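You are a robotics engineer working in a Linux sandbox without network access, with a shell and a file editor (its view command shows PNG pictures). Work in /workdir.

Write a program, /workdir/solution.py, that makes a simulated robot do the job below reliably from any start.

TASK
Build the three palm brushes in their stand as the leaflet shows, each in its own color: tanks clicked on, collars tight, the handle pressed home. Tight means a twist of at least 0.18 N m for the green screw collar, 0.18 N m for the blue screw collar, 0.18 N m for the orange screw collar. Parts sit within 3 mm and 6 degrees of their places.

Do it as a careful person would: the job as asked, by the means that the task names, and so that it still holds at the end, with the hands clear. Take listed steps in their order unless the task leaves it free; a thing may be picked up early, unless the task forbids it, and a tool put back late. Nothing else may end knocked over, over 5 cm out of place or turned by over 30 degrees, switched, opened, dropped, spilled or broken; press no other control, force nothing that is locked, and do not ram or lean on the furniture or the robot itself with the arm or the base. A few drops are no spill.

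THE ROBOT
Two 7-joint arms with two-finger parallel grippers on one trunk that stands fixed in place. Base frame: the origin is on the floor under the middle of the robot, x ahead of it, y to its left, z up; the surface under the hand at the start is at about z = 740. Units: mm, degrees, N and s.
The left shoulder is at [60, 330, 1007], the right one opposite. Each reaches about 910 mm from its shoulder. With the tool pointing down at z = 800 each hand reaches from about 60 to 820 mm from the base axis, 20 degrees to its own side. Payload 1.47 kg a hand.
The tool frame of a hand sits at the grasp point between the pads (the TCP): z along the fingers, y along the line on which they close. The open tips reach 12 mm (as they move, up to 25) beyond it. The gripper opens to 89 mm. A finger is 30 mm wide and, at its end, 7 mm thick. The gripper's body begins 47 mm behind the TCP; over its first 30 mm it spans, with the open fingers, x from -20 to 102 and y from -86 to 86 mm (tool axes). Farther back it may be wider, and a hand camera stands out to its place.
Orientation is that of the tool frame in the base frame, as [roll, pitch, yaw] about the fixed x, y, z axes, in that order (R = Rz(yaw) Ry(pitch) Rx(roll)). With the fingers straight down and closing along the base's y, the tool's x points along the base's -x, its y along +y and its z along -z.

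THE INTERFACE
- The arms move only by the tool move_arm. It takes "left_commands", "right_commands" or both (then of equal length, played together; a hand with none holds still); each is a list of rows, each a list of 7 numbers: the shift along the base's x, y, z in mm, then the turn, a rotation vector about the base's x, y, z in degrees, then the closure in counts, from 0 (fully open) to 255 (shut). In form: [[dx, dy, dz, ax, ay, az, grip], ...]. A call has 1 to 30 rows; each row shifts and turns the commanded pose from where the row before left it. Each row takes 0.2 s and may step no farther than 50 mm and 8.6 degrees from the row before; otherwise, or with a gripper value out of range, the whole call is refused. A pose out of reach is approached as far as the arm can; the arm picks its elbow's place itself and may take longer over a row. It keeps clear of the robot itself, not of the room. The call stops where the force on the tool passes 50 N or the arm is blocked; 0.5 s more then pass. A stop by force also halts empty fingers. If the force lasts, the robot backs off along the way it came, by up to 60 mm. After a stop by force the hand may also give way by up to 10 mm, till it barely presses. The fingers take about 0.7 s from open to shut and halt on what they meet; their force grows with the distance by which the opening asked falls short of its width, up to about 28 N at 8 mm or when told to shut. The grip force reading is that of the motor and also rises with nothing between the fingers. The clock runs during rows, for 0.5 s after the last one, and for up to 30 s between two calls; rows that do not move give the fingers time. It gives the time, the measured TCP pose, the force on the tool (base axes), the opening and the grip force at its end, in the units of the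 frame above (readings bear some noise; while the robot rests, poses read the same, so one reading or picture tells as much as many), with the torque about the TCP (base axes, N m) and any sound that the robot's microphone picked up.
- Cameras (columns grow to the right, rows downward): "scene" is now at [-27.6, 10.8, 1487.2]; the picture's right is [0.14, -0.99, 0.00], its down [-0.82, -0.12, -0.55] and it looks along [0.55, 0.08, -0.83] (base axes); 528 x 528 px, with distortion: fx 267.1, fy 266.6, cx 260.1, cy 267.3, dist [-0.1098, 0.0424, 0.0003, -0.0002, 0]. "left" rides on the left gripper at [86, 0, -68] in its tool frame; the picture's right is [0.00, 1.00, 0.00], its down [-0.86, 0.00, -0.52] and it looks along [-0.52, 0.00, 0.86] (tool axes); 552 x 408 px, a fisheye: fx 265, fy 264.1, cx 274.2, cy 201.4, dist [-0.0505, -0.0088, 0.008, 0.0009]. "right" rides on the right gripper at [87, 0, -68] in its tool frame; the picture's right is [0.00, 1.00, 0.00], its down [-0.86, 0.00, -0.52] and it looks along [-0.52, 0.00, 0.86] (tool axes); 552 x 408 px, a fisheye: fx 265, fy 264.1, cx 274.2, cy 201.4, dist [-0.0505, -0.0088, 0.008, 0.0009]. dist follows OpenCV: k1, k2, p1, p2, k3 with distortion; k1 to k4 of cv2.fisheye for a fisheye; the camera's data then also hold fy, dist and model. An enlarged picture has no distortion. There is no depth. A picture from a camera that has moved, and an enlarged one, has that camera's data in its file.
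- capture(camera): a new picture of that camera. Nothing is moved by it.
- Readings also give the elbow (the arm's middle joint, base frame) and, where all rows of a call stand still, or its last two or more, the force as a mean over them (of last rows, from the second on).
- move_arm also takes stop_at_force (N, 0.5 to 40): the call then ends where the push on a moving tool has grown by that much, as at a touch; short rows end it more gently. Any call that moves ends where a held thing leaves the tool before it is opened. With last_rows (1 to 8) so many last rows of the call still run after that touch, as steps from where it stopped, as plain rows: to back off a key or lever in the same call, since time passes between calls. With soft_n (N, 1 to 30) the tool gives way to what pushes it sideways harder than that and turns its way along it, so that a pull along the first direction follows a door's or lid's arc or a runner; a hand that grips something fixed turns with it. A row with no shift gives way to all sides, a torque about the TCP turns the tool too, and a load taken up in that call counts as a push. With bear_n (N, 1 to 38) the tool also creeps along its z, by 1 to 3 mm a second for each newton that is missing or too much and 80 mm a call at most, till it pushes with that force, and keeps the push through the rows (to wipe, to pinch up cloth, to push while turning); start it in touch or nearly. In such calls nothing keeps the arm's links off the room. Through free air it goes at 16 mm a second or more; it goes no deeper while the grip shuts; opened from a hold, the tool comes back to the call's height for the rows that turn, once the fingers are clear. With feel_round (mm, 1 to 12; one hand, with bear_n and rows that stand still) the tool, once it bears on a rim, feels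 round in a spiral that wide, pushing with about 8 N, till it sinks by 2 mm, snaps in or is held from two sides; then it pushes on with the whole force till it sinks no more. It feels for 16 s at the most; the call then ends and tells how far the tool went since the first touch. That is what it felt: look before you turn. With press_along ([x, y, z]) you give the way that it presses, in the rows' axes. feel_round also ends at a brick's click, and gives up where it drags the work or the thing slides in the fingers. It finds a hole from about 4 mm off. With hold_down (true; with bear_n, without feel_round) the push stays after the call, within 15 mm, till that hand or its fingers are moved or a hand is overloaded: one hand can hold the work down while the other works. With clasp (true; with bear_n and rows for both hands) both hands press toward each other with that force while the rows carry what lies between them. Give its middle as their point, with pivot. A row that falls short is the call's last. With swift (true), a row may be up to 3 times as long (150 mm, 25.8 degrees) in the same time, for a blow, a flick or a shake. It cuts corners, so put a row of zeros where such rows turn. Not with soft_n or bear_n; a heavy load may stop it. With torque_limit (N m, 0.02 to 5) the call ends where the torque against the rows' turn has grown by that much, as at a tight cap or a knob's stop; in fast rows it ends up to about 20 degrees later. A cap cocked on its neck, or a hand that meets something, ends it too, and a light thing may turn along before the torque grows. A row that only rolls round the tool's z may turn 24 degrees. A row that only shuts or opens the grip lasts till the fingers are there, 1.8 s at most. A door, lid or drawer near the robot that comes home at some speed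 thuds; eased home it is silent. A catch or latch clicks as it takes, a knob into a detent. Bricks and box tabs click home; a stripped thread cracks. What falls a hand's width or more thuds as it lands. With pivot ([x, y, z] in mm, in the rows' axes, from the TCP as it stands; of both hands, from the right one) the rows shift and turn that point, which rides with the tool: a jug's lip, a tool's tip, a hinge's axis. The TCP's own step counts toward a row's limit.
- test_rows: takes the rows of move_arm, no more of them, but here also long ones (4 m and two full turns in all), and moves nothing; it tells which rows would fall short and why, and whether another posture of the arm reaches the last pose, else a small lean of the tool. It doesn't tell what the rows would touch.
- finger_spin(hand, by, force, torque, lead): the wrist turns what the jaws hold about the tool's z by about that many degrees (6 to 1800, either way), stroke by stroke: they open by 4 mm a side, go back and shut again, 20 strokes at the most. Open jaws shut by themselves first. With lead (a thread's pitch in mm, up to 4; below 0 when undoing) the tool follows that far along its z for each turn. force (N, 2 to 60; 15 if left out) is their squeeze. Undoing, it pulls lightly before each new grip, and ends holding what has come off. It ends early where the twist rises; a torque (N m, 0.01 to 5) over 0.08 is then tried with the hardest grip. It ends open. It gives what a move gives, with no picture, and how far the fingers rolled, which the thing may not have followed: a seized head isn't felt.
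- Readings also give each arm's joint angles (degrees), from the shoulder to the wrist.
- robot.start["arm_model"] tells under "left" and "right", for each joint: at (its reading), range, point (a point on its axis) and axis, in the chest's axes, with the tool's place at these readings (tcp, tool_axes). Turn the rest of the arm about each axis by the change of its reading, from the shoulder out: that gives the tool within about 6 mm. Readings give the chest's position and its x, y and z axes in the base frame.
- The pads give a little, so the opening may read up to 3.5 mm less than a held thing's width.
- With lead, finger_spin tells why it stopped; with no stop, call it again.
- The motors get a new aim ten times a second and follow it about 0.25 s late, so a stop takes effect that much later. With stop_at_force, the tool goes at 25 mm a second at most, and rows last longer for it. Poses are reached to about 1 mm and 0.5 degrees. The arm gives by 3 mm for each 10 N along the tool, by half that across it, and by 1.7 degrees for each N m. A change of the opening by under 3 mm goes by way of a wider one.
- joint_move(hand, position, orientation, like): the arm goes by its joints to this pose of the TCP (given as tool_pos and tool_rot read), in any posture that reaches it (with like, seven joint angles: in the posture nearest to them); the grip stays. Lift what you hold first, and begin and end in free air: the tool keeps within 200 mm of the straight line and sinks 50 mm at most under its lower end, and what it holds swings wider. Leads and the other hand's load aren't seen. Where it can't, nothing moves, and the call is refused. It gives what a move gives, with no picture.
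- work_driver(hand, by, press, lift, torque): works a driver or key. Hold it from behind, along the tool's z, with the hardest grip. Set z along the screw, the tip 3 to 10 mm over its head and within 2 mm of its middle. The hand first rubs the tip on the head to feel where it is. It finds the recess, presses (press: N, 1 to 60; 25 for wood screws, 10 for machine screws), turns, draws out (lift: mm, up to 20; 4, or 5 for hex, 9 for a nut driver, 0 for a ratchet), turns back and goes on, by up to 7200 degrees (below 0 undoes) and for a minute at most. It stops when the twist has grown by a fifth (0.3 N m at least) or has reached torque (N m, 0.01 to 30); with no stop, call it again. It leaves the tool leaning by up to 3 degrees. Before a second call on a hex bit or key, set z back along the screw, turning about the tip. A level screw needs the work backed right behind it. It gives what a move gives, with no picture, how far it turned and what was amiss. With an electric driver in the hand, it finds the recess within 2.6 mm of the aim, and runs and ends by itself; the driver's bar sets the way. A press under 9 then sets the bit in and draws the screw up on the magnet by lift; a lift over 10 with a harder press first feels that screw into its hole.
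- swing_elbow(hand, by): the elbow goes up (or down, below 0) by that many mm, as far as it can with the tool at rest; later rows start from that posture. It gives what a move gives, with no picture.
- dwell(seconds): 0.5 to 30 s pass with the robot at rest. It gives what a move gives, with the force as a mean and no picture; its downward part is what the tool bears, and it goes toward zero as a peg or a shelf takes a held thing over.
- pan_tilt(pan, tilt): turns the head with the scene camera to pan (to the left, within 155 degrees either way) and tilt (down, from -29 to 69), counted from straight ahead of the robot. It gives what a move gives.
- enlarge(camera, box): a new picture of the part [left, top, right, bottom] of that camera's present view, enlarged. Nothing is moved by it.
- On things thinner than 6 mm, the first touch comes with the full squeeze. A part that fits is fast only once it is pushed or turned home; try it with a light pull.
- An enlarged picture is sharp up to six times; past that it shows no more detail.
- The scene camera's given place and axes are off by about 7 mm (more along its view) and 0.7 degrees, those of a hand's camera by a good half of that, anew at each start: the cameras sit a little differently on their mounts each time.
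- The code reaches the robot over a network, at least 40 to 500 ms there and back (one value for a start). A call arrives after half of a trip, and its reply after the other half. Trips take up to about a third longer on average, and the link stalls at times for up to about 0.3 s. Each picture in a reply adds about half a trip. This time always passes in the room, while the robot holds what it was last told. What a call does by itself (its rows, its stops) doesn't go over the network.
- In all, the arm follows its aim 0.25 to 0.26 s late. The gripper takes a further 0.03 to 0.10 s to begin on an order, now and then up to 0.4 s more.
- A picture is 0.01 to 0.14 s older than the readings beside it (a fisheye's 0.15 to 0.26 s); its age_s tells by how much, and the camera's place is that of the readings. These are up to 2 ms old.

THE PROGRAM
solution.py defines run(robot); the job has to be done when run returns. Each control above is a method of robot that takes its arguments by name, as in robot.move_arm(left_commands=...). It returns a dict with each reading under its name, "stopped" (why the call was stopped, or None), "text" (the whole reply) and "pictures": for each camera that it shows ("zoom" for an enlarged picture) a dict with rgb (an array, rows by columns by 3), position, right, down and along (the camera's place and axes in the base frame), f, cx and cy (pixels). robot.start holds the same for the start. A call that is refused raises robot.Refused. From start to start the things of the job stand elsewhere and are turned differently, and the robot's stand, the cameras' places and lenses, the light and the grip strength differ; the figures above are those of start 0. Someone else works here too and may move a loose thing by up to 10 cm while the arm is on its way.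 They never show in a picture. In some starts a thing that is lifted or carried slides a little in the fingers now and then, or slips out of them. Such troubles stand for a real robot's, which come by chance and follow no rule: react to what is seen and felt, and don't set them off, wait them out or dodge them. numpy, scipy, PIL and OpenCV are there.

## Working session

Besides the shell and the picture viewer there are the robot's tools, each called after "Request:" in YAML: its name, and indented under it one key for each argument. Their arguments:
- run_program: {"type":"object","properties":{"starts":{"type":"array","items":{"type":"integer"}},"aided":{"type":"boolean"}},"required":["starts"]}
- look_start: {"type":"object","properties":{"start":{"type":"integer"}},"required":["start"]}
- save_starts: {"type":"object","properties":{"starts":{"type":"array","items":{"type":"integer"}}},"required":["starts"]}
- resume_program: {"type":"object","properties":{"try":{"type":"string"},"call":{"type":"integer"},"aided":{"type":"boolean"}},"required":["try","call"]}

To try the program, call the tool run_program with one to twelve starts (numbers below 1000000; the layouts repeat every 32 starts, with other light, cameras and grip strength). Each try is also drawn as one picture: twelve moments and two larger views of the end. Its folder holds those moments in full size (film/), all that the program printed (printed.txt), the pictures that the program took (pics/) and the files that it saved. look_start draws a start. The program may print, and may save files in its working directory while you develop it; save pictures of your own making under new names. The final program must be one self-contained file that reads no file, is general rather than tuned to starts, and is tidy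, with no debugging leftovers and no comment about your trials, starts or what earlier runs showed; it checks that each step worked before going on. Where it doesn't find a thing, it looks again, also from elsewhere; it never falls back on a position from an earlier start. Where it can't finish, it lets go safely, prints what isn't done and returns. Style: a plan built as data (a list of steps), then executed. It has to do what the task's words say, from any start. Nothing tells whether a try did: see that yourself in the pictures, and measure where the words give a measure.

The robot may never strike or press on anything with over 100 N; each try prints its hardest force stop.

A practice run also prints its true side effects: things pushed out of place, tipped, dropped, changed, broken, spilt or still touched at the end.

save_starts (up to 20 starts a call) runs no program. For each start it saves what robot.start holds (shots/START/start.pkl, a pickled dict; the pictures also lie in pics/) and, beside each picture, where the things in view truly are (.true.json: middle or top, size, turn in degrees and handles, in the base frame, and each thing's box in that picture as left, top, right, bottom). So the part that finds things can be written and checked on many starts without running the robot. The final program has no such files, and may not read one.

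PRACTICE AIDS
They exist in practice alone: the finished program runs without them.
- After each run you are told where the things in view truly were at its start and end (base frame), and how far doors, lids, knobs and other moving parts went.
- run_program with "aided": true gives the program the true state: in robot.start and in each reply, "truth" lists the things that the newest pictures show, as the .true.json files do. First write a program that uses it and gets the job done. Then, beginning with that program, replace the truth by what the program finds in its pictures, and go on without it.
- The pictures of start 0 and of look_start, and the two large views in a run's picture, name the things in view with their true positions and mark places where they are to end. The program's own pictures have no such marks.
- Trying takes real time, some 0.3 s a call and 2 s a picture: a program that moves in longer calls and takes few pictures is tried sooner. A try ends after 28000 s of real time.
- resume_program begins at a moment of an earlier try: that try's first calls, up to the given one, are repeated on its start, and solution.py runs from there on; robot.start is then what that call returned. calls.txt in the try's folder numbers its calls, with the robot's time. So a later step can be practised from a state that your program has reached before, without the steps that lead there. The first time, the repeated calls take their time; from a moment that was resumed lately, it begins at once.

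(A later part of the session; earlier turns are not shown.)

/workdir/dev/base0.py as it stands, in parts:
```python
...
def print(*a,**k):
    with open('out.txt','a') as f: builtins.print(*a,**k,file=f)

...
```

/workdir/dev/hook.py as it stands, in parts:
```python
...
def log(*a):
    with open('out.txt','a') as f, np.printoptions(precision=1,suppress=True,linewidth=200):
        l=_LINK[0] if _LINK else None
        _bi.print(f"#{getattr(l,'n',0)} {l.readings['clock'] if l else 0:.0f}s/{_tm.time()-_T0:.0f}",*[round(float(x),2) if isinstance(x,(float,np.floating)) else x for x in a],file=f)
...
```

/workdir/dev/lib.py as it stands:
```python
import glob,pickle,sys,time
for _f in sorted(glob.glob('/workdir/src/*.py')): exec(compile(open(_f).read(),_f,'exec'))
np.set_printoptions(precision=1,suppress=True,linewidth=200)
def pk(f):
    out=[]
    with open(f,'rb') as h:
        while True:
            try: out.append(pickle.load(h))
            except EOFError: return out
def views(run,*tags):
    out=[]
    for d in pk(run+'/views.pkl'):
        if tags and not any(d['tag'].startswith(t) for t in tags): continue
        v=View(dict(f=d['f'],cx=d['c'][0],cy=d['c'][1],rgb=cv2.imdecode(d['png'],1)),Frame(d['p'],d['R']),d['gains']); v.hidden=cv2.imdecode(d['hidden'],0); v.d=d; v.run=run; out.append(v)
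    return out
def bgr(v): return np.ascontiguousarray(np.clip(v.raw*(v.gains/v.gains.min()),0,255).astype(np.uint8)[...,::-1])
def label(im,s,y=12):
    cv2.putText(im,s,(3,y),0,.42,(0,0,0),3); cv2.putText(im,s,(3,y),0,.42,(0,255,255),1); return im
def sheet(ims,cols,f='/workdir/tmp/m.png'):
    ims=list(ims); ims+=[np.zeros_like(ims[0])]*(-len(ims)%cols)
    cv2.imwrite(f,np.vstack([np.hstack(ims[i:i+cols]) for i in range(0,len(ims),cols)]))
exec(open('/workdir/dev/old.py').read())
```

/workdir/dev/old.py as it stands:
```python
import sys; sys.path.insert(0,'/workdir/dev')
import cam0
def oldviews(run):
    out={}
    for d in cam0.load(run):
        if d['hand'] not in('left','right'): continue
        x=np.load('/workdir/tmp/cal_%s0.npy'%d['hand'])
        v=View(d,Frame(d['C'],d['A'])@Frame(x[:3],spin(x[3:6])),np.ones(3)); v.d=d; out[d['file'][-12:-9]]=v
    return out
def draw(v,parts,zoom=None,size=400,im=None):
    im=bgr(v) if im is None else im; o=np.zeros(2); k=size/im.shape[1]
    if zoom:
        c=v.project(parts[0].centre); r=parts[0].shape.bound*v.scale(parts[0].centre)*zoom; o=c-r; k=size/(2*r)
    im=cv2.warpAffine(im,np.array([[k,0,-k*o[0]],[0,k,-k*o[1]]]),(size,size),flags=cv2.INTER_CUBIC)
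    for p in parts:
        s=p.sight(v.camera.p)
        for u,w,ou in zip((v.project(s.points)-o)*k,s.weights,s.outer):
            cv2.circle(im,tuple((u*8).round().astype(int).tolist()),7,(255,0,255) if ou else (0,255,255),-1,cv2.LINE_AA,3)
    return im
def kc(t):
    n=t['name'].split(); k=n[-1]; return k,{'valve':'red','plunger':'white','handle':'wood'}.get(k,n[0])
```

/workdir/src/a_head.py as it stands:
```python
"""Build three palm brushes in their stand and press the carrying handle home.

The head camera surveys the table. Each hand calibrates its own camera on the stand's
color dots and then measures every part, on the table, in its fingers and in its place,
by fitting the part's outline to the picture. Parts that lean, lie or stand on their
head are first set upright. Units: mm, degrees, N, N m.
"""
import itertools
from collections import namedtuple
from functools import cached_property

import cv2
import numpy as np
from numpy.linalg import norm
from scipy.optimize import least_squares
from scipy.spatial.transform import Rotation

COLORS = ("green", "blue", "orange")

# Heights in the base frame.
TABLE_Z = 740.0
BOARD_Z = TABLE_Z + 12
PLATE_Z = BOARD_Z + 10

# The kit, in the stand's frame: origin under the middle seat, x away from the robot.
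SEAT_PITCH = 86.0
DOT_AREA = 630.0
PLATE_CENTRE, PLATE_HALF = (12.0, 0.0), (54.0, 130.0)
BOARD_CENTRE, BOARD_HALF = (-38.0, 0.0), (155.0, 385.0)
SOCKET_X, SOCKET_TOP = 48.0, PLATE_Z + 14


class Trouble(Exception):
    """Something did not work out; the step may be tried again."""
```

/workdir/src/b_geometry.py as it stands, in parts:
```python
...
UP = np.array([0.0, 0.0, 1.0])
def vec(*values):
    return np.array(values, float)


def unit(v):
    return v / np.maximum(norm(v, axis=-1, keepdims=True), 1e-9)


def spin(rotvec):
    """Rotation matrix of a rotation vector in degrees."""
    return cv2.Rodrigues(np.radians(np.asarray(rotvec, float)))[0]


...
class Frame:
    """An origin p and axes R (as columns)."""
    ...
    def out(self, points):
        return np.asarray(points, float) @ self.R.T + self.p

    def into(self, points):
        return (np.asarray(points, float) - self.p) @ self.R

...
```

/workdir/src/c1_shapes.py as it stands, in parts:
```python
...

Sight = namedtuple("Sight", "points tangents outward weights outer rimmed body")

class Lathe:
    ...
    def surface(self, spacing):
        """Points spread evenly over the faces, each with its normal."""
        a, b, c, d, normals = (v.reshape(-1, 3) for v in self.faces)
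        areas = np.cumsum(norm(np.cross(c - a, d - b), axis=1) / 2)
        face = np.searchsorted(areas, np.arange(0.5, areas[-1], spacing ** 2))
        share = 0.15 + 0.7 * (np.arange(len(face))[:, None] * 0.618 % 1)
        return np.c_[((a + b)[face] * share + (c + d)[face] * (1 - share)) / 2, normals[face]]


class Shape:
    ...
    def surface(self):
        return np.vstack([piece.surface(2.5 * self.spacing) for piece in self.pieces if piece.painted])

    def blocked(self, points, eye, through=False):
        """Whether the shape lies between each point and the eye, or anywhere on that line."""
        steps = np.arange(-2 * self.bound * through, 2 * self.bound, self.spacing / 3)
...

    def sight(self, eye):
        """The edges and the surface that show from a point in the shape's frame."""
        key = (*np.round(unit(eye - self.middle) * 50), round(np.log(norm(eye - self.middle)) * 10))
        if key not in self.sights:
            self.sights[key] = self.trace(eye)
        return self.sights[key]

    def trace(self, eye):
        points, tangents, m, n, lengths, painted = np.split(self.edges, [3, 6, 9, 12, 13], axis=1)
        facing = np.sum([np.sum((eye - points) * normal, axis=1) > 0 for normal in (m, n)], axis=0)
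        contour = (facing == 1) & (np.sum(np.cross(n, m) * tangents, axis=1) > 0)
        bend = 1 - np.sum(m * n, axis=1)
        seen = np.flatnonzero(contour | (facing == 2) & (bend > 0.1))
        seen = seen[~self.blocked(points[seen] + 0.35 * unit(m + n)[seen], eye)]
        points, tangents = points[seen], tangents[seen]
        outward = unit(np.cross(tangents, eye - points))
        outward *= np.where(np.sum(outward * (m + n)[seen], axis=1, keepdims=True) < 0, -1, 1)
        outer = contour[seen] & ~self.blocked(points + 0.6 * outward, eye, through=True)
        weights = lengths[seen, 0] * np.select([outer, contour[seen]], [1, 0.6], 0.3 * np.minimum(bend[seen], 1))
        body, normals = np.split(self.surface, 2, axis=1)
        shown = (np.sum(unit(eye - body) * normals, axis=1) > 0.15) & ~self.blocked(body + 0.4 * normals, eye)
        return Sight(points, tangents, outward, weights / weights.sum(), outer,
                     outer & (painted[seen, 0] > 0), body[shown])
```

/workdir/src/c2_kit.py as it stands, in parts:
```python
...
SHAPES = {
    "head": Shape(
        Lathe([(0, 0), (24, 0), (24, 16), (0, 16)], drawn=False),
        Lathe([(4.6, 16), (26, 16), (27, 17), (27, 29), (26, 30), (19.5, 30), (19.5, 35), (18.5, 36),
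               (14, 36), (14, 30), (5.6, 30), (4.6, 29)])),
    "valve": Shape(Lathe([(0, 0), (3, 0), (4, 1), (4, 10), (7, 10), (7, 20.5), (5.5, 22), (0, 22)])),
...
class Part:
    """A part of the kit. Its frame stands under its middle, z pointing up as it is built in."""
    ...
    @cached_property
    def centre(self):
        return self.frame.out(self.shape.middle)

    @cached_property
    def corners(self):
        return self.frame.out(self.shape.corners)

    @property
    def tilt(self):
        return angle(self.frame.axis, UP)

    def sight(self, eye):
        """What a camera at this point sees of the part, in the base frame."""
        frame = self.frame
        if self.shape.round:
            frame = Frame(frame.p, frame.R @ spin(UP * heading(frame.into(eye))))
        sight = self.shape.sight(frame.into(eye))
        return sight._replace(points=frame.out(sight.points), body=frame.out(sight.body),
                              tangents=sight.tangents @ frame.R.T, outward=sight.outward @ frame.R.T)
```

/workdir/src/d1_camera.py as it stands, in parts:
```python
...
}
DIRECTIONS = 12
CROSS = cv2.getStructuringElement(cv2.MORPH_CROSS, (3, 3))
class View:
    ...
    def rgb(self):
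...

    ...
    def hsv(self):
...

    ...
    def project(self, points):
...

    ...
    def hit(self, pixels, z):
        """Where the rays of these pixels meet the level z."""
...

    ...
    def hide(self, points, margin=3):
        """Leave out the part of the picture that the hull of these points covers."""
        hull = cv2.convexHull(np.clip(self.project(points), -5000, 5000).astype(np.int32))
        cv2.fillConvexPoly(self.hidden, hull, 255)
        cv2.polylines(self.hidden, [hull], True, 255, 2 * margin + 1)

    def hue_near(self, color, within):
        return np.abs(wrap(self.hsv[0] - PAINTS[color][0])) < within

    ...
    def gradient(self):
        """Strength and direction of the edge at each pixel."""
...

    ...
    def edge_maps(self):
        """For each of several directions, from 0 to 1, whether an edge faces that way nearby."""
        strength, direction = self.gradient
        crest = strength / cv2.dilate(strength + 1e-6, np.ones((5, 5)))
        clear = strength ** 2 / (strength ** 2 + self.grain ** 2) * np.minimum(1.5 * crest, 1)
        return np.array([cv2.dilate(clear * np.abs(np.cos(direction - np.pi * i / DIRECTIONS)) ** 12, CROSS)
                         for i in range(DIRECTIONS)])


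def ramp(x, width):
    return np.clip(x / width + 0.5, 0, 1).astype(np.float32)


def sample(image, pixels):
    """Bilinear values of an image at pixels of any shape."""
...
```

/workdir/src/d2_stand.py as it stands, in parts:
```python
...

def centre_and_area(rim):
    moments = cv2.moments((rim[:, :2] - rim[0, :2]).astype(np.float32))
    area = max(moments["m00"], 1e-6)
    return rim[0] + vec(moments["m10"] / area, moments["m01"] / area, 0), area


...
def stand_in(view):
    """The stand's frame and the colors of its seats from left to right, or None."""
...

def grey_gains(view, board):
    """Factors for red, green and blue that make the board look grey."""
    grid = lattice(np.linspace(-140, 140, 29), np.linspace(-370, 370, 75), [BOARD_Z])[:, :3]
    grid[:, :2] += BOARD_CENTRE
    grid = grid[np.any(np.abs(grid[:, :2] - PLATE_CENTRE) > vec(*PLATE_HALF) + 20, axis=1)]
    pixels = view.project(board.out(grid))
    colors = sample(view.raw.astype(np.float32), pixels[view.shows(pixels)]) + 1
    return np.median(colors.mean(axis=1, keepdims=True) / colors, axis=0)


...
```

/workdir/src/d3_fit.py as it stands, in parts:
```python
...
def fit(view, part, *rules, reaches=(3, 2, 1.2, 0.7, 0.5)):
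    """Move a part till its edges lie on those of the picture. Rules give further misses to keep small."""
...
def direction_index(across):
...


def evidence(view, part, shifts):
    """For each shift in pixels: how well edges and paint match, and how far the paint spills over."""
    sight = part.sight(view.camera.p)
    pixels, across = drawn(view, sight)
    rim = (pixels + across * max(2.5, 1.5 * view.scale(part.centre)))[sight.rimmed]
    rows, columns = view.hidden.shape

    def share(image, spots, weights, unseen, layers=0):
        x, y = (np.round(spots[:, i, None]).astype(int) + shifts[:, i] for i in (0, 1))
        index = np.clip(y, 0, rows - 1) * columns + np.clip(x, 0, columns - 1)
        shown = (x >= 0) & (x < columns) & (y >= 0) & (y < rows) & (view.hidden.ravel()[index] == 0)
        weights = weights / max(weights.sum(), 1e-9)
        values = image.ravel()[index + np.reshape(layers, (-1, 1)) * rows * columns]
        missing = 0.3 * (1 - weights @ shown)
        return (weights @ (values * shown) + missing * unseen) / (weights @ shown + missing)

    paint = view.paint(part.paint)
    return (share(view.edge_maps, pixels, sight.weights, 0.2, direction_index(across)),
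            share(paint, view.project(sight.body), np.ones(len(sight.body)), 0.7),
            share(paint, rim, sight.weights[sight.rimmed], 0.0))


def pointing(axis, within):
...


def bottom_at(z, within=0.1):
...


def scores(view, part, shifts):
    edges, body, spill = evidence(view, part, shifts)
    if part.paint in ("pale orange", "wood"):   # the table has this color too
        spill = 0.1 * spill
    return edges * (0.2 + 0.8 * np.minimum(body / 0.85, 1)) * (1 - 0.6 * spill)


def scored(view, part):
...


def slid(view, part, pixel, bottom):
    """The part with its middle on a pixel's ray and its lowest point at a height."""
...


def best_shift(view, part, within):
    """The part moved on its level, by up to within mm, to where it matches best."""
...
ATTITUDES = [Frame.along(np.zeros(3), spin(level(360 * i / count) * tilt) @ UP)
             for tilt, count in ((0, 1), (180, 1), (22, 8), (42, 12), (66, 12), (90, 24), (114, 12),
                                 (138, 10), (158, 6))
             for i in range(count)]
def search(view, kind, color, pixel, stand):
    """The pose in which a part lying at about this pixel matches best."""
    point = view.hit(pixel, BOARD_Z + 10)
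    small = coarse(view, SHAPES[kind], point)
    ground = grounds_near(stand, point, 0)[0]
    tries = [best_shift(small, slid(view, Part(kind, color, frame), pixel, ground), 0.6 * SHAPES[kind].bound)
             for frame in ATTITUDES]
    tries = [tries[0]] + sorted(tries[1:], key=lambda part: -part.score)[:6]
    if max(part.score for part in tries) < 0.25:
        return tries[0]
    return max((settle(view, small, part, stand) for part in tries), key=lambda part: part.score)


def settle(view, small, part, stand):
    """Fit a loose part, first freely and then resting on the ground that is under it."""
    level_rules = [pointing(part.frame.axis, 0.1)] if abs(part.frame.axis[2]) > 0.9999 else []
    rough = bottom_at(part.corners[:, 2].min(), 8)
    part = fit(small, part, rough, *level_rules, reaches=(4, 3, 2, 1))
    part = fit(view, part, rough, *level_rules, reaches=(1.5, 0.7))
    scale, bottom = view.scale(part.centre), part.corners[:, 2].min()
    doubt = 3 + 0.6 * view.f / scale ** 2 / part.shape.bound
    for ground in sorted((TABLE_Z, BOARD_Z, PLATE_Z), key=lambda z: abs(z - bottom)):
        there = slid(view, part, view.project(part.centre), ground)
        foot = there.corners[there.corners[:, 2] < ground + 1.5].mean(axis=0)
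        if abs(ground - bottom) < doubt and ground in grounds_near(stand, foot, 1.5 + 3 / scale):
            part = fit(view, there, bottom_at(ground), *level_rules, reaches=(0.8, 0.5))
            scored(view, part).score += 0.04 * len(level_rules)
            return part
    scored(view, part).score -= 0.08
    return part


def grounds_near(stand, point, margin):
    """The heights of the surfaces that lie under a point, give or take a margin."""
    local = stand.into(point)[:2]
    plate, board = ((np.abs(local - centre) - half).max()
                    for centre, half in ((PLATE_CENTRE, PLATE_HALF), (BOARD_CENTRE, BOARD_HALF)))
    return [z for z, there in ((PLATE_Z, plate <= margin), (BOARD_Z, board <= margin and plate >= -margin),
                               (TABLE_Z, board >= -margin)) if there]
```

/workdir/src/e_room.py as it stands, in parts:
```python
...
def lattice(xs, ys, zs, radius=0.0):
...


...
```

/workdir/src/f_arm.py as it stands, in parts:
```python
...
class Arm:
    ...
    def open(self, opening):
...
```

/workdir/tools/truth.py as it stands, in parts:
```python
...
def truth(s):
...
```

View /workdir/tmp/m.png

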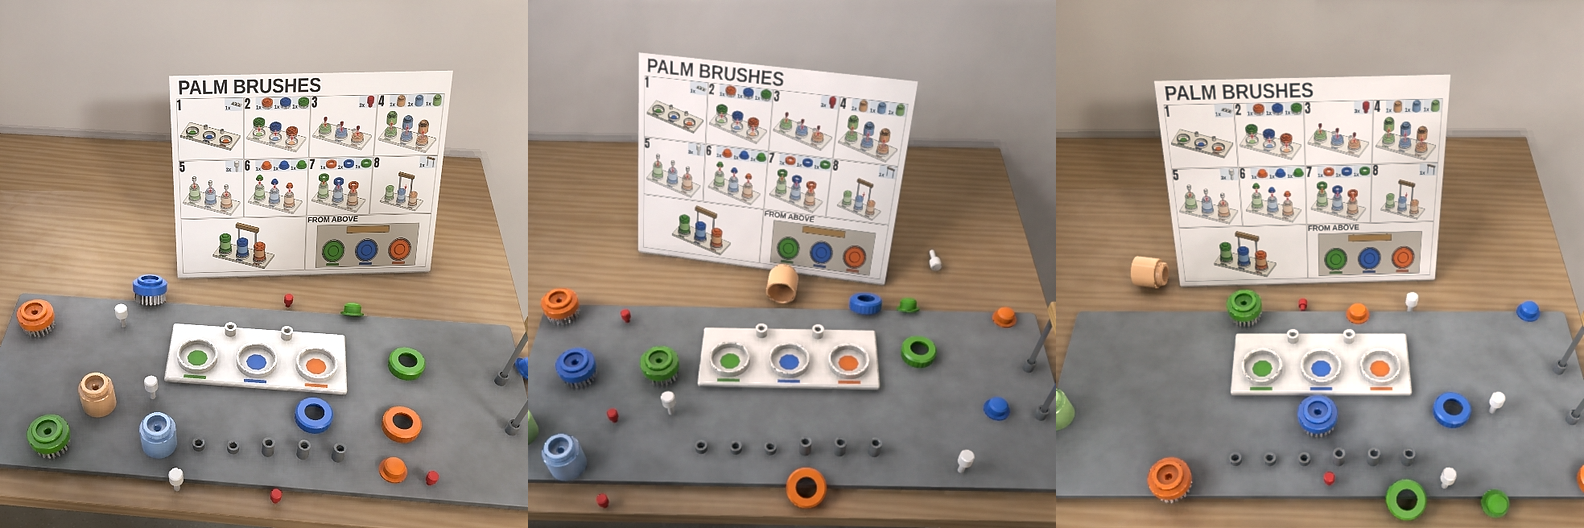

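```bash
cd /workdir && cat > src/d4_survey.py <<'E'
# ------------------------------------------------------------------ finding things

SEEN = 0.5      # the score from which a fit counts as a sighting


def leaflet_in(view, stand):
    """The leaflet's frame: origin in the middle of its foot, y along the foot, z up its face."""
    width, height = LEAFLET_SIZE
    foot, side = np.linspace(-0.47, 0.47, 24) * width, np.linspace(0.04, 0.45, 8) * height
    rim = vec(*[(0, y, 0) for y in foot], *[(0, s * width / 2, z) for s in (-1, 1) for z in side])
    inward = vec(*[(0, 0, 1) for _ in foot], *[(0, -s, 0) for s in (-1, 1) for _ in side])
    pale = view.rgb.min(axis=2)

    def frame(place):
        return stand @ Frame([*place[:2], TABLE_Z], spin(UP * place[2]) @ spin([0, LEAFLET_LEAN, 0]))

    def contrast(place, gap):
        inside, outside = (sample(pale, view.project(frame(place).out(rim + s * inward))) for s in (gap, -gap))
        return np.clip((inside - outside) / (inside + outside + 0.02), -0.25, 0.25).mean()

    best = vec(230, 0, 0)
    for step, counts in ((16, (7, 18, 6)), (6, (3, 3, 3)), (2.5, (2, 2, 2))):
        places = itertools.product(*(range(-count, count + 1) for count in counts))
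        best = max((best + vec(*place) * step * [1, 1, 0.25] for place in places),
                   key=lambda place: contrast(place, step))
    return frame(best) if contrast(best, 4) > 0.1 else None


def on_table(stand, points):
    return np.all(np.abs(stand.into(points)[..., :2] - TABLE_CENTRE) < vec(*TABLE_HALF) + 15, axis=-1)


def clues(view, paint, stand):
    """From 0 to 1, where in the picture it is worth searching for a part with this paint."""
    rows, columns = view.hidden.shape
    points = view.hit(np.mgrid[:columns, :rows].T, BOARD_Z + 8)
    found = view.paint(paint) * on_table(stand, points) * (view.hidden == 0)
    if paint in TABLE_PAINTS:   # on the table only sharp edges tell
        on_board = np.all(np.abs(stand.into(points)[..., :2] - BOARD_CENTRE) < vec(*BOARD_HALF) - 12, axis=-1)
        sharp = cv2.erode(found, np.ones((7, 7))) * ramp(view.gradient[0] - 2 * view.grain, view.grain)
        found = found * np.maximum(cv2.dilate(sharp, np.ones((9, 9))), on_board)
    if paint == "white":        # only small bright patches tell
        size = int(26 * view.scale(points[rows // 2, columns // 2]))
        value = view.hsv[2]
        ground = cv2.morphologyEx(value, cv2.MORPH_OPEN, np.ones((size, size)))
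        found = found * ramp(value / (ground + 0.01) - 1.2, 0.2)
    return found.astype(np.float32)


def parts_in(view, wanted, stand):
    """All sightings in a view of the wanted pairs of kind and color."""
    models = [Part(kind, color, None) for kind, color in sorted(set(wanted))]
    scale = view.scale(view.hit(vec(*view.hidden.shape[::-1]) / 2, BOARD_Z))
    found = []
    for paint in sorted({model.paint for model in models}):
        alike = [model for model in models if model.paint == paint]
        radius = int(0.6 * scale * min(model.shape.radius for model in alike)) + 1
        left = clues(view, paint, stand)
        for _ in range(10):
            _, most, _, pixel = cv2.minMaxLoc(cv2.GaussianBlur(left, (0, 0), radius))
            if most < 0.3:
                break
            cv2.circle(left, pixel, 2 * radius, 0, -1)
            for model in alike:
                part = search(view, model.kind, model.color, vec(*pixel), stand)
                if part.score > SEEN:
                    found.append(part)
                    cv2.fillConvexPoly(left, cv2.convexHull(view.project(part.corners).astype(np.int32)), 0)
    return found


def sort_out(sightings, wanted):
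    """The best sightings: no more of a part than are wanted, and no two in one place."""
    wanted, parts = list(wanted), []
    for part in sorted(sightings, key=lambda part: -part.score):
        if (part.kind, part.color) in wanted and not any(part.overlaps(other) for other in parts):
            wanted.remove((part.kind, part.color))
            parts.append(part)
    return parts
E
python3 - <<'E'
s=open('/workdir/src/a_head.py').read()
s=s.replace('''SOCKET_X,''','''TABLE_CENTRE, TABLE_HALF = (160.0, 300.0), (400.0, 715.0)
LEAFLET_SIZE, LEAFLET_LEAN = (420.0, 297.0), 27.0
SOCKET_X,''')
open('/workdir/src/a_head.py','w').write(s)
s=open('/workdir/src/d1_camera.py').read()
s=s.replace('''DIRECTIONS = 12''','''TABLE_PAINTS = ("pale orange", "wood")
DIRECTIONS = 12''')
open('/workdir/src/d1_camera.py','w').write(s)
s=open('/workdir/src/d3_fit.py').read()
s=s.replace('''("pale orange", "wood"):   # the table has this color too''','TABLE_PAINTS:')
open('/workdir/src/d3_fit.py','w').write(s)
s=open('/workdir/src/c2_kit.py').read()
s=s.replace('''    def sight(self, eye):''','''    def overlaps(self, other):
        if not (self.shape.round and other.shape.round):
            return False
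        return norm(self.centre - other.centre) < 0.65 * (self.shape.radius + other.shape.radius) + 4

    def sight(self, eye):''')
open('/workdir/src/c2_kit.py','w').write(s)
E
cat > dev/ts.py <<'E'
exec(open('/workdir/dev/lib.py').read())
sys.path.insert(0,'tools'); from truth import truth
W=[(k,c) for k in('head','tank','button','collar') for c in COLORS]+3*[('valve','red'),('plunger','white')]
ims=[]
for r in sys.argv[1:]:
    vs=views('runs/015_start'+r,'scene'); vs[0].gains=vs[1].gains
    st,o=stand_in(vs[0]); t0=time.time(); lf=leaflet_in(vs[3],st); print(st.into(lf.p),lf.yaw,time.time()-t0)
    h=Part('handle','wood',st@Frame([-38,-344,752])); h=scored(vs[2],fit(vs[2],best_shift(vs[2],h,15),bottom_at(752),pointing(UP,3))); print('handle',st.into(h.frame.p),h.tilt,h.score)
    S=[]
    for v in vs[:3]:
        v.hide(lf.out(lattice([0],[-210,210],[0,297])[:,:3]))
        for pc in h.shape.pieces: v.hide(h.frame.out(pc.rings.reshape(-1,3)),2)
        S+=parts_in(v,W,st)
    P=sort_out(S,W); print(len(P),time.time()-t0)
    T=truth(r); dd=[]
    for p in P:
        tt=[t for t in T if kc(t)==(p.kind,p.color)]
        t=min(tt,key=lambda t:norm(p.centre-t['centre'])) if tt else None
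        dd.append(f"{p} {p.score:.2f} {p.tilt:.0f}/{t and int(t['tilt'])} {t and (p.centre-t['centre']).round().astype(int)}")
    print('; '.join(dd))
    print('REJ',[(str(p),round(p.score,2),[str(q) for q in P if q.overlaps(p)] or st.into(p.centre).round().tolist()) for p in S if not any(q.overlaps(p) and str(q)==str(p) for q in P)])
    ims+=[draw(v,P+[h],size=528) for v in (vs[1],vs[0],vs[2])]
sheet(ims,3)
E
python3 dev/ts.py 3 8 11
```

```text
[210. -70. 740.] 7.795530354457327 1.2144386768341064
handle [ -43.8 -345.5  753.7] 2.3116201529943736 0.6830537592983917
18 91.52801322937012
orange collar 0.98 0/None None; white plunger 0.96 0/0 [-6  5  0]; blue collar 0.95 0/0 [-6  5  0]; orange head 0.94 180/0 [1 8 0]; green tank 0.93 180/180 [-6  3  0]; orange button 0.93 0/0 [-6  5  0]; green collar 0.93 0/0 [-7  5  0]; red valve 0.91 0/0 [-6  5  0]; red valve 0.91 0/0 [-6  4  0]; blue tank 0.89 0/0 [-6  4  0]; orange tank 0.88 0/None None; red valve 0.87 0/0 [-9  5  0]; green head 0.87 180/0 [0 8 0]; white plunger 0.80 0/0 [-6  4  0]; green button 0.77 47/42 [-22   7  13]; blue button 0.72 32/31 [-8  6  1]; white plunger 0.71 12/0 [-6  4  0]; blue head 0.66 26/25 [-9  4  0]
REJ [('blue collar', 0.77, ['blue head']), ('blue head', 0.84, ['blue collar']), ('green head', 0.85, ['green collar']), ('orange head', 0.58, ['orange button']), ('orange head', 0.86, ['orange collar']), ('blue tank', 0.56, ['blue collar']), ('green tank', 0.61, ['green collar']), ('orange tank', 0.57, ['orange collar']), ('orange tank', 0.57, [-229.0, 161.0, 767.0]), ('orange tank', 0.61, [-229.0, 202.0, 772.0]), ('orange tank', 0.58, [-229.0, 133.0, 771.0]), ('orange tank', 0.54, [-229.0, -171.0, 767.0]), ('blue collar', 0.74, ['blue head']), ('green collar', 0.55, ['green head']), ('orange collar',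 0.58, ['orange head']), ('green tank', 0.52, ['green head']), ('orange tank', 0.6, ['orange head']), ('orange tank', 0.56, [-272.0, 228.0, 771.0]), ('orange tank', 0.56, [-227.0, 122.0, 767.0]), ('orange tank', 0.6, [-229.0, 299.0, 767.0]), ('orange tank', 0.53, [-230.0, 352.0, 771.0]), ('blue head', 0.78, ['blue collar']), ('blue head', 0.56, ['blue button']), ('green head', 0.9, ['green collar']), ('orange head', 0.79, ['orange collar']), ('blue tank', 0.58, ['blue collar']), ('green tank', 0.64, ['green collar']), ('orange tank', 0.52, [302.0, -316.0, 773.0]), ('orange tank', 0.61, [-272.0, -343.0, 771.0]), ('orange tank', 0.56, [129.0, -100.0, 773.0]), ('orange tank', 0.62, [-229.0, -310.0, 767.0]), ('orange tank', 0.67, ['orange collar']), ('orange tank', 0.52, [251.0, -348.0, 773.0]), ('orange tank', 0.59, [-229.0, -215.0, 767.0]), ('orange tank', 0.61, [-229.0, -276.0, 767.0])]
[219.   54.5 740. ] -9.050449570848174 1.5409812927246094
handle [ -39.1 -347.1  753.2] 1.820269825814125 0.6212545439324962
18 82.75282526016235
green collar 0.95 0/0 [ 2 16  0]; blue button 0.93 0/0 [ 2 17  0]; white plunger 0.91 0/0 [ 3 15  0]; orange button 0.91 0/0 [ 1 18  0]; blue collar 0.90 23/23 [ 2 17  0]; red valve 0.90 0/0 [ 2 15  0]; green head 0.89 180/0 [10 17  0]; orange head 0.89 180/0 [12 20  0]; white plunger 0.89 90/90 [ 1 18  0]; red valve 0.87 0/0 [ 2 14  0]; red valve 0.86 0/0 [ 2 14  0]; blue head 0.85 180/0 [10 19  0]; orange collar 0.84 31/None None; blue tank 0.81 0/0 [ 2 13  0]; green button 0.80 35/33 [-11  19  13]; green tank 0.78 0/0 [ 2 14  0]; orange tank 0.68 90/None None; white plunger 0.65 29/0 [12 17 -1]
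REJ [('blue head', 0.66, ['blue collar']), ('green collar', 0.58, ['green head']), ('green head', 0.73, ['green collar']), ('orange head', 0.79, ['orange collar']), ('green tank', 0.6, ['green head']), ('green tank', 0.65, ['green collar']), ('orange tank', 0.54, [-229.0, -54.0, 767.0]), ('orange tank', 0.62, [-230.0, 197.0, 767.0]), ('orange tank', 0.63, [-230.0, 23.0, 767.0]), ('orange tank', 0.58, [-230.0, 156.0, 767.0]), ('orange tank', 0.62, [-229.0, -103.0, 767.0]), ('orange tank', 0.59, [-229.0, -173.0, 767.0]), ('orange tank', 0.59, [-230.0, 93.0, 767.0]), ('blue collar', 0.52, ['blue head']), ('green collar', 0.52, ['green head']), ('orange collar', 0.56, ['orange head']), ('blue tank', 0.52, ['blue head']), ('green tank', 0.54, ['green head']), ('orange tank', 0.58, ['orange head']), ('orange tank', 0.58, ['red valve']), ('orange tank', 0.56, [-231.0, 97.0, 772.0]), ('orange tank', 0.63, [-230.0, 338.0, 767.0]), ('orange tank', 0.52, [-230.0, 186.0, 767.0]), ('orange tank', 0.63, [-230.0, 304.0, 767.0]), ('blue head', 0.8, ['blue collar']), ('green head', 0.74, ['green collar']), ('orange head', 0.54, [-25.0, -83.0, 789.0]), ('green tank', 0.73, ['green collar']), ('orange tank', 0.53, [271.0, -288.0, 773.0]), ('orange tank', 0.52, [286.0, -319.0, 773.0]), ('orange tank', 0.64, [-229.0, -273.0, 767.0]), ('orange tank', 0.62, [-229.0, -212.0, 767.0])]
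[184.5  22.  740. ] 1.803049960044589 2.5337846279144287
handle [ -39.5 -350.   752.3] 0.636026277916153 0.6840487303449069
18 75.98001790046692
orange collar 0.97 0/None None; blue collar 0.97 0/0 [ 0 -4  0]; blue tank 0.96 180/180 [-3 -4  0]; red valve 0.94 0/0 [ 0 -4  0]; orange head 0.93 180/0 [ 3 -1  0]; white plunger 0.92 0/0 [ 0 -4  0]; green collar 0.92 19/25 [ 0 -4 -2]; white plunger 0.92 0/0 [ 0 -4  0]; blue button 0.92 0/0 [ 0 -3  0]; orange button 0.92 0/0 [-1 -3  0]; green tank 0.90 0/0 [-3 -4  0]; green button 0.89 29/27 [-1 -4  1]; green head 0.89 180/0 [ 7 -1  0]; blue head 0.88 180/0 [ 5 -3  0]; white plunger 0.85 13/0 [ 3 -4  0]; red valve 0.85 0/0 [  4   2 -12]; red valve 0.80 104/90 [-2 -4  2]; orange tank 0.74 90/None None
REJ [('blue collar', 0.54, ['blue head']), ('blue head', 0.84, ['blue collar']), ('green collar', 0.52, ['green head']), ('green button', 0.51, ['green collar']), ('green head', 0.56, ['green collar']), ('orange collar', 0.57, ['orange head']), ('blue tank', 0.58, ['blue head']), ('green tank', 0.59, ['green head']), ('orange tank', 0.7, ['orange head']), ('green collar', 0.56, ['green head']), ('green head', 0.54, [-21.0, 85.0, 788.0]), ('orange collar', 0.56, ['orange head']), ('green tank', 0.62, ['green head']), ('orange tank', 0.6, [-268.0, 177.0, 766.0]), ('orange tank', 0.6, [-268.0, 127.0, 766.0]), ('orange tank', 0.61, [-268.0, 235.0, 766.0]), ('orange tank', 0.6, [-268.0, 99.0, 766.0]), ('orange tank', 0.72, ['orange head']), ('orange tank', 0.6, [-267.0, 262.0, 766.0]), ('orange tank', 0.56, [-225.0, 139.0, 767.0]), ('blue head', 0.85, ['blue collar']), ('green head', 0.79, ['green collar']), ('orange head', 0.84, ['orange collar']), ('orange head', 0.59, [-21.0, -83.0, 788.0]), ('green tank', 0.53, ['green collar']), ('orange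 tank', 0.55, [-268.0, -197.0, 766.0]), ('orange tank', 0.55, [-268.0, -142.0, 766.0]), ('orange tank', 0.55, [-268.0, -94.0, 766.0]), ('orange tank', 0.56, [-269.0, -284.0, 770.0]), ('orange tank', 0.63, [-226.0, -153.0, 767.0])]
```

```bash
cd /workdir && python3 - <<'E'
import re
def sub(f,a,b):
    s=open(f).read(); assert a in s,(f,a); open(f,'w').write(s.replace(a,b))
f='src/c1_shapes.py'
sub(f,'outer rimmed body")','outer rimmed body bare")')
sub(f,'''        return np.c_[((a + b)[face] * share + (c + d)[face] * (1 - share)) / 2, normals[face]]''','''        points = ((a + b)[face] * share + (c + d)[face] * (1 - share)) / 2
        return np.c_[points, normals[face], np.full(len(face), self.painted)]''')
sub(f,"for piece in self.pieces if piece.painted])","for piece in self.pieces])")
sub(f,"key = (*np.round(unit(eye - self.middle) * 50), round(np.log(norm(eye - self.middle)) * 10))","key = (*np.round(unit(eye - self.middle) * 30), round(25 * self.bound / norm(eye - self.middle)))")
sub(f,'''        outer = contour[seen] & ~self.blocked(points + 0.6 * outward, eye, through=True)
''','''        outer = contour[seen]
        outer[contour[seen]] = ~self.blocked((points + 0.6 * outward)[outer], eye, through=True)
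''')
sub(f,'''        body, normals = np.split(self.surface, 2, axis=1)
        shown = (np.sum(unit(eye - body) * normals, axis=1) > 0.15) & ~self.blocked(body + 0.4 * normals, eye)
        return Sight(points, tangents, outward, weights / weights.sum(), outer,
                     outer & (painted[seen, 0] > 0), body[shown])''','''        skin = self.surface[np.sum(unit(eye - self.surface[:, :3]) * self.surface[:, 3:6], axis=1) > 0.15]
        skin = skin[~self.blocked(skin[:, :3] + 0.4 * skin[:, 3:6], eye)]
        return Sight(points, tangents, outward, weights / weights.sum(), outer, outer & (painted[seen, 0] > 0),
                     skin[skin[:, 6] > 0, :3], skin[skin[:, 6] == 0, :3])''')
sub('src/c2_kit.py',"body=frame.out(sight.body),\n","body=frame.out(sight.body), bare=frame.out(sight.bare),\n")
f='src/d1_camera.py'
sub(f,'''        """For each of several directions, from 0 to 1, whether an edge faces that way nearby."""''','''        """For faint and for bold edges, and for each direction: whether one runs nearby, from 0 to 1."""''')
sub(f,'''        clear = strength ** 2 / (strength ** 2 + self.grain ** 2) * np.minimum(1.5 * crest, 1)
        return np.array([cv2.dilate(clear * np.abs(np.cos(direction - np.pi * i / DIRECTIONS)) ** 12, CROSS)
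                         for i in range(DIRECTIONS)])''','''        facing = [np.minimum(1.5 * crest, 1) * cv2.pow(np.cos(direction - np.pi * i / DIRECTIONS), 14)
                  for i in range(DIRECTIONS)]
        return np.array([cv2.dilate(way * strength ** 2 / (strength ** 2 + least ** 2), CROSS)
                         for least in (self.grain, self.grain + 0.02) for way in facing])''')
f='src/d3_fit.py'
sub(f,'''    rim = (pixels + across * max(2.5, 1.5 * view.scale(part.centre)))[sight.rimmed]
''','''    rim = (pixels + across * max(2.5, 1.5 * view.scale(part.centre)))[sight.rimmed]
    layers = direction_index(across) + DIRECTIONS * sight.outer
''')
sub(f,'''    def share(image, spots, weights, unseen, layers=0):
        x, y''','''    def share(image, spots, unseen, weights=None, layers=0):
        weights = np.ones(len(spots)) if weights is None else weights
        x, y''')
sub(f,'''    return (share(view.edge_maps, pixels, sight.weights, 0.2, direction_index(across)),
            share(paint, view.project(sight.body), np.ones(len(sight.body)), 0.7),
            share(paint, rim, sight.weights[sight.rimmed], 0.0))''','''    bare = len(sight.bare) / (len(sight.bare) + len(sight.body))
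    return (share(view.edge_maps, pixels, 0.2, sight.weights, layers), share(paint, view.project(sight.body), 0.7),
            share(paint, rim, 0, sight.weights[sight.rimmed]) + bare * share(paint, view.project(sight.bare), 0))''')
sub(f,'''    ground = grounds_near(stand, point, 0)[0]
    tries = [best_shift(small, slid(view, Part(kind, color, frame), pixel, ground), 0.6 * SHAPES[kind].bound)
             for frame in ATTITUDES]
    tries = [tries[0]] + sorted(tries[1:], key=lambda part: -part.score)[:6]
    if max(part.score for part in tries) < 0.25:
        return tries[0]
    return max((settle(view, small, part, stand) for part in tries), key=lambda part: part.score)
''','''    tries = []
    for frame in ATTITUDES:
        part = Part(kind, color, frame)
        ground = min(grounds_near(stand, point, 0 if part.lies_flat else part.shape.bound))
        tries.append(best_shift(small, slid(view, part, pixel, ground), 0.6 * part.shape.bound))
    best = sorted(tries, key=lambda part: -part.score)[:6]
    if best[0].score < 0.3:
        return best[0]
    return max((settle(view, small, part, stand) for part in {tries[0], *best} if part.score > 0.7 * best[0].score),
               key=lambda part: part.score)
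''')
sub(f,'''            scored(view, part).score += 0.04 * len(level_rules)
            return part
''','''            propped = len(grounds_near(stand, part.centre, part.shape.bound)) > 1
            scored(view, part).score += 0.05 * len(level_rules) - 0.06 * (not part.lies_flat and not propped)
            return part
''')
sub('src/c2_kit.py','''    def overlaps(''','''    @property
    def lies_flat(self):
        """Whether it would stay like this on level ground."""
        slender = self.shape.height > 2 * self.shape.radius
        return abs(self.tilt - 90) > 86 or slender and abs(self.tilt - 90) < 15

    def overlaps(''')
f='src/d4_survey.py'
sub(f,'''def on_table(stand, points):
    return np.all(np.abs(stand.into(points)[..., :2] - TABLE_CENTRE) < vec(*TABLE_HALF) + 15, axis=-1)


''','')
sub(f,'''    found = view.paint(paint) * on_table(stand, points) * (view.hidden == 0)
    if paint in TABLE_PAINTS:   # on the table only sharp edges tell
        on_board = np.all(np.abs(stand.into(points)[..., :2] - BOARD_CENTRE) < vec(*BOARD_HALF) - 12, axis=-1)
        sharp = cv2.erode(found, np.ones((7, 7))) * ramp(view.gradient[0] - 2 * view.grain, view.grain)
        found = found * np.maximum(cv2.dilate(sharp, np.ones((9, 9))), on_board)''','''    off_table, off_board = (beyond(stand, points, surface) for surface in (TABLE, BOARD))
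    found = view.paint(paint) * (off_table < 15) * (view.hidden == 0)
    if paint in TABLE_PAINTS:   # on the table only sharp edges tell
        sharp = cv2.erode(found, np.ones((7, 7))) * ramp(view.gradient[0] - view.grain - 0.03, 0.02)
        found = found * np.maximum(cv2.dilate(sharp * (off_table < -18), np.ones((9, 9))), off_board < -15)''')
s=open(f).read()
s=s[:s.index('def parts_in')]+'''def parts_in(views, wanted, stand):
    """The wanted parts, given as pairs of kind and color, as far as the views show them."""
    models = [Part(kind, color, None) for kind, color in sorted(set(wanted))]
    paints = sorted({model.paint for model in models}, key=lambda paint: ("pale" in paint, paint))
    found = []
    for paint, view in itertools.product(paints, views):
        alike = [model for model in models if model.paint == paint]
        scale = view.scale(view.hit(vec(*view.hidden.shape[::-1]) / 2, BOARD_Z))
        radius = int(0.6 * scale * min(model.shape.radius for model in alike)) + 1
        left = clues(view, paint, stand)
        for _ in range(8):
            for part in found:
                if part.score > SURE:
                    cover(left, view.project(part.corners), 0, 3)
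            _, most, _, pixel = cv2.minMaxLoc(cv2.GaussianBlur(left, (0, 0), radius))
            if most < 0.25:
                break
            cv2.circle(left, pixel, 2 * radius, 0, -1)
            found += [search(view, model.kind, model.color, vec(*pixel), stand) for model in alike]
    return sort_out([part for part in found if part.score > SEEN], wanted)


'''+s[s.index('def sort_out'):]
s=s.replace("SEEN = 0.5      # the score from which a fit counts as a sighting","SEEN, SURE = 0.48, 0.72     # the scores from which a fit counts as a sighting, and as a sure one")
open(f,'w').write(s)
f='src/d3_fit.py'
s=open(f).read()
s=s[:s.index('def grounds_near')].rstrip()+'\n'
open(f,'w').write(s)
sub('src/d2_stand.py','''def centre_and_area''','''def beyond(stand, points, surface):
    """How far points lie outside the outline of the table, the board or the plate."""
    return (np.abs(stand.into(points)[..., :2] - surface.centre) - surface.half).max(axis=-1)


def grounds_near(stand, point, margin):
    """The heights of the surfaces that lie under a point, give or take a margin."""
    plate, board = beyond(stand, point, PLATE), beyond(stand, point, BOARD)
    return [z for z, there in ((PLATE_Z, plate <= margin), (BOARD_Z, board <= margin and plate >= -margin),
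                               (TABLE_Z, board >= -margin)) if there]


def centre_and_area''')
sub('src/d2_stand.py','''def grey_gains(view, board):
    """Factors for red, green and blue that make the board look grey."""
    grid = lattice(np.linspace(-140, 140, 29), np.linspace(-370, 370, 75), [BOARD_Z])[:, :3]
    grid[:, :2] += BOARD_CENTRE
    grid = grid[np.any(np.abs(grid[:, :2] - PLATE_CENTRE) > vec(*PLATE_HALF) + 20, axis=1)]
    pixels = view.project(board.out(grid))''','''def grey_gains(view, stand):
    """Factors for red, green and blue that make the board look grey."""
    grid = stand.out(lattice(np.arange(-400, 400, 10), np.arange(-400, 400, 10), [BOARD_Z])[:, :3])
    pixels = view.project(grid[(beyond(stand, grid, BOARD) < -15) & (beyond(stand, grid, PLATE) > 20)])''')
s=open('src/a_head.py').read()
s=re.sub(r"PLATE_CENTRE.*\nBOARD_CENTRE.*\nTABLE_CENTRE.*\n",'''Surface = namedtuple("Surface", "centre half top")
PLATE = Surface((12, 0), (54, 130), PLATE_Z)
BOARD = Surface((-38, 0), (155, 385), BOARD_Z)
TABLE = Surface((160, 300), (400, 715), TABLE_Z)
''',s)
open('src/a_head.py','w').write(s)
s=open('dev/ts.py').read()
s=s.replace("        S+=parts_in(v,W,st)\n    P=sort_out(S,W)","    P=parts_in(vs[:3],W,st)").replace("ims=[]\n","ims=[]\n_so=sort_out\ndef sort_out(a,b): S.extend(a); return _so(a,b)\n")
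s=s.replace('dd.append(f','(p.score<.8 or not t or abs(p.tilt-t["tilt"])>6 or abs(p.centre[2]-t["centre"][2])>3) and dd.append(f')
open('dev/ts.py','w').write(s)
E
cat > tools/sub.py <<'E'
def sub(f,a,b,n=None):
    f='/workdir/'+f; s=open(f).read(); assert a in s,(f,a); assert n is not None or s.count(a)==1,('many',f,a); open(f,'w').write(s.replace(a,b))
def between(f,a,b,new):
    f='/workdir/'+f; s=open(f).read(); i=s.index(a); j=s.index(b,i+1) if b else len(s); open(f,'w').write(s[:i]+new+s[j:])
E
python3 dev/ts.py 3 8 11
```

```text
[210. -70. 740.] 7.795530354457327 0.8620655536651611
handle [ -43.8 -345.5  753.7] 2.311620153002417 0.6408742214631687Traceback (most recent call last):
  File "/workdir/dev/ts.py", line 15, in <module>
    P=parts_in(vs[:3],W,st); print(len(P),time.time()-t0)
  File "/workdir/src/d4_survey.py", line 59, in parts_in
    cover(left, view.project(part.corners), 0, 3)
    ^^^^^
NameError: name 'cover' is not defined
```

```bash
cd /workdir && python3 - <<'E'
exec(open('tools/sub.py').read())
between('src/d1_camera.py','        hull = cv2.convexHull(np.clip','    def hue_near','''        cover(self.hidden, self.project(points), 255, margin)

''')
sub('src/d1_camera.py','def ramp(','''def cover(image, pixels, value, margin):
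    """Fill the hull of these pixels, and a margin round it."""
    hull = cv2.convexHull(np.clip(pixels, -5000, 5000).astype(np.int32))
    cv2.fillConvexPoly(image, hull, value)
    cv2.polylines(image, [hull], True, value, 2 * margin + 1)


def ramp(''')
E
python3 dev/ts.py 3 8 11; python3 -m cProfile -s tottime dev/ts.py 3 | grep -A16 ncalls
```

```text
[210. -70. 740.] 7.795530354457327 0.9706399440765381
handle [ -43.8 -345.5  753.7] 2.311620153002417 0.6408742214631687
18 44.130773305892944
orange collar 0.86 0/None None; orange tank 0.85 0/None None; green collar 0.75 0/0 [-7  5  0]; orange head 0.75 0/0 [-8  3  0]; white plunger 0.75 0/0 [-6  4  0]; green button 0.73 45/42 [-10   5   1]; blue button 0.69 31/31 [-8  6  1]; green head 0.65 180/0 [0 8 0]; white plunger 0.65 0/0 [-8  3  0]; blue head 0.63 26/25 [-9  4  0]
REJ [('blue collar', 0.64, ['blue head']), ('blue head', 0.58, ['blue collar']), ('blue collar', 0.65, ['blue head']), ('blue head', 0.53, ['blue button']), ('green head', 0.68, ['green collar']), ('green collar', 0.5, ['green head']), ('green head', 0.48, [-25.0, 84.0, 789.0]), ('green collar', 0.51, ['green head']), ('orange head', 0.66, ['orange collar']), ('orange collar', 0.52, ['orange head']), ('orange tank', 0.49, [-230.0, 151.0, 771.0]), ('orange tank', 0.49, [-230.0, 161.0, 771.0]), ('orange tank', 0.5, [-227.0, 122.0, 767.0]), ('orange tank', 0.51, [129.0, -105.0, 773.0]), ('orange tank', 0.52, [-229.0, -261.0, 767.0]), ('orange tank', 0.52, [-231.0, -161.0, 771.0]), ('orange tank', 0.57, [-229.0, -104.0, 767.0]), ('orange tank', 0.55, [-229.0, -338.0, 767.0])]
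[219.   54.5 740. ] -9.050449570848174 1.0225045680999756
handle [ -39.  -347.1  753.1] 1.7799370542397432 0.5512337354646055
18 35.2765429019928
orange collar 0.82 23/None None; blue tank 0.78 0/0 [ 2 13  0]; orange head 0.77 0/0 [ 3 16  0]; blue head 0.77 0/0 [ 2 15  0]; green button 0.73 35/33 [ 1 17  1]; green tank 0.73 0/0 [ 2 14  0]; orange tank 0.66 90/None None; white plunger 0.57 0/0 [ 2 14  0]
REJ [('blue head', 0.55, ['blue collar']), ('green collar', 0.51, ['green head']), ('green head', 0.56, ['green collar']), ('orange head', 0.52, ['orange collar']), ('orange collar', 0.52, ['orange head']), ('orange tank', 0.52, [-229.0, -73.0, 767.0]), ('orange tank', 0.48, [-230.0, 184.0, 767.0]), ('orange tank', 0.52, [-230.0, 196.0, 767.0]), ('orange tank', 0.53, [-230.0, 322.0, 767.0]), ('orange tank', 0.58, [-228.0, -243.0, 767.0]), ('orange tank', 0.56, [-229.0, -104.0, 767.0]), ('orange tank', 0.51, [-231.0, -174.0, 771.0])]
[184.5  22.  740. ] 1.803049960044589 1.1691181659698486
handle [ -39.5 -350.   752.3] 0.636026277916153 0.6141048613744434
18 40.35582184791565
orange collar 0.95 0/None None; green head 0.82 0/0 [  9  -1 -12]; red valve 0.80 0/0 [  4   2 -12]; white plunger 0.78 8/0 [ 2 -4  0]; orange head 0.77 0/0 [-1 -4  0]; red valve 0.77 0/90 [-4 -4  4]; orange tank 0.70 90/None None
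REJ [('blue collar', 0.49, ['blue head']), ('blue head', 0.62, ['blue collar']), ('green collar', 0.5, ['green head']), ('green button', 0.49, ['green collar']), ('green head', 0.53, ['green collar']), ('green head', 0.49, ['green collar']), ('orange collar', 0.54, ['orange head']), ('orange head', 0.56, ['orange collar']), ('orange tank', 0.58, [-225.0, 130.0, 767.0]), ('orange tank', 0.61, [-225.0, -176.0, 767.0]), ('orange tank', 0.6, [-226.0, -304.0, 767.0])]
   ncalls  tottime  percall  cumtime  percall filename:lineno(function)
    36832   21.256    0.001   31.412    0.001 d3_fit.py:73(share)
    98677    4.214    0.000    4.562    0.000 _methods.py:98(_clip)
   110496    3.761    0.000    4.354    0.000 d3_fit.py:75(<genexpr>)
   265489    2.065    0.000    2.065    0.000 {method 'reduce' of 'numpy.ufunc' objects}
     2609    1.444    0.001    1.553    0.001 c1_shapes.py:22(contains)
   102228    1.264    0.000    1.966    0.000 d1_camera.py:48(project)
   172550    1.179    0.000    1.259    0.000 b_geometry.py:81(into)
   151587    1.081    0.000    1.128    0.000 b_geometry.py:78(out)
    68056    0.940    0.000    0.940    0.000 {Rodrigues}
    98190    0.756    0.000    1.423    0.000 _linalg.py:2623(norm)
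     2361    0.655    0.000    2.368    0.001 c1_shapes.py:81(blocked)
     2789    0.621    0.000    2.441    0.001 d3_fit.py:13(nearest_edges)
      101    0.597    0.006    0.597    0.006 {GaussianBlur}
    19302    0.573    0.000    1.588    0.000 d2_stand.py:10(beyond)
     9208    0.572    0.000   40.285    0.004 d3_fit.py:65(evidence)
    11997    0.510    0.000    1.835    0.000 d3_fit.py:4(drawn)
```

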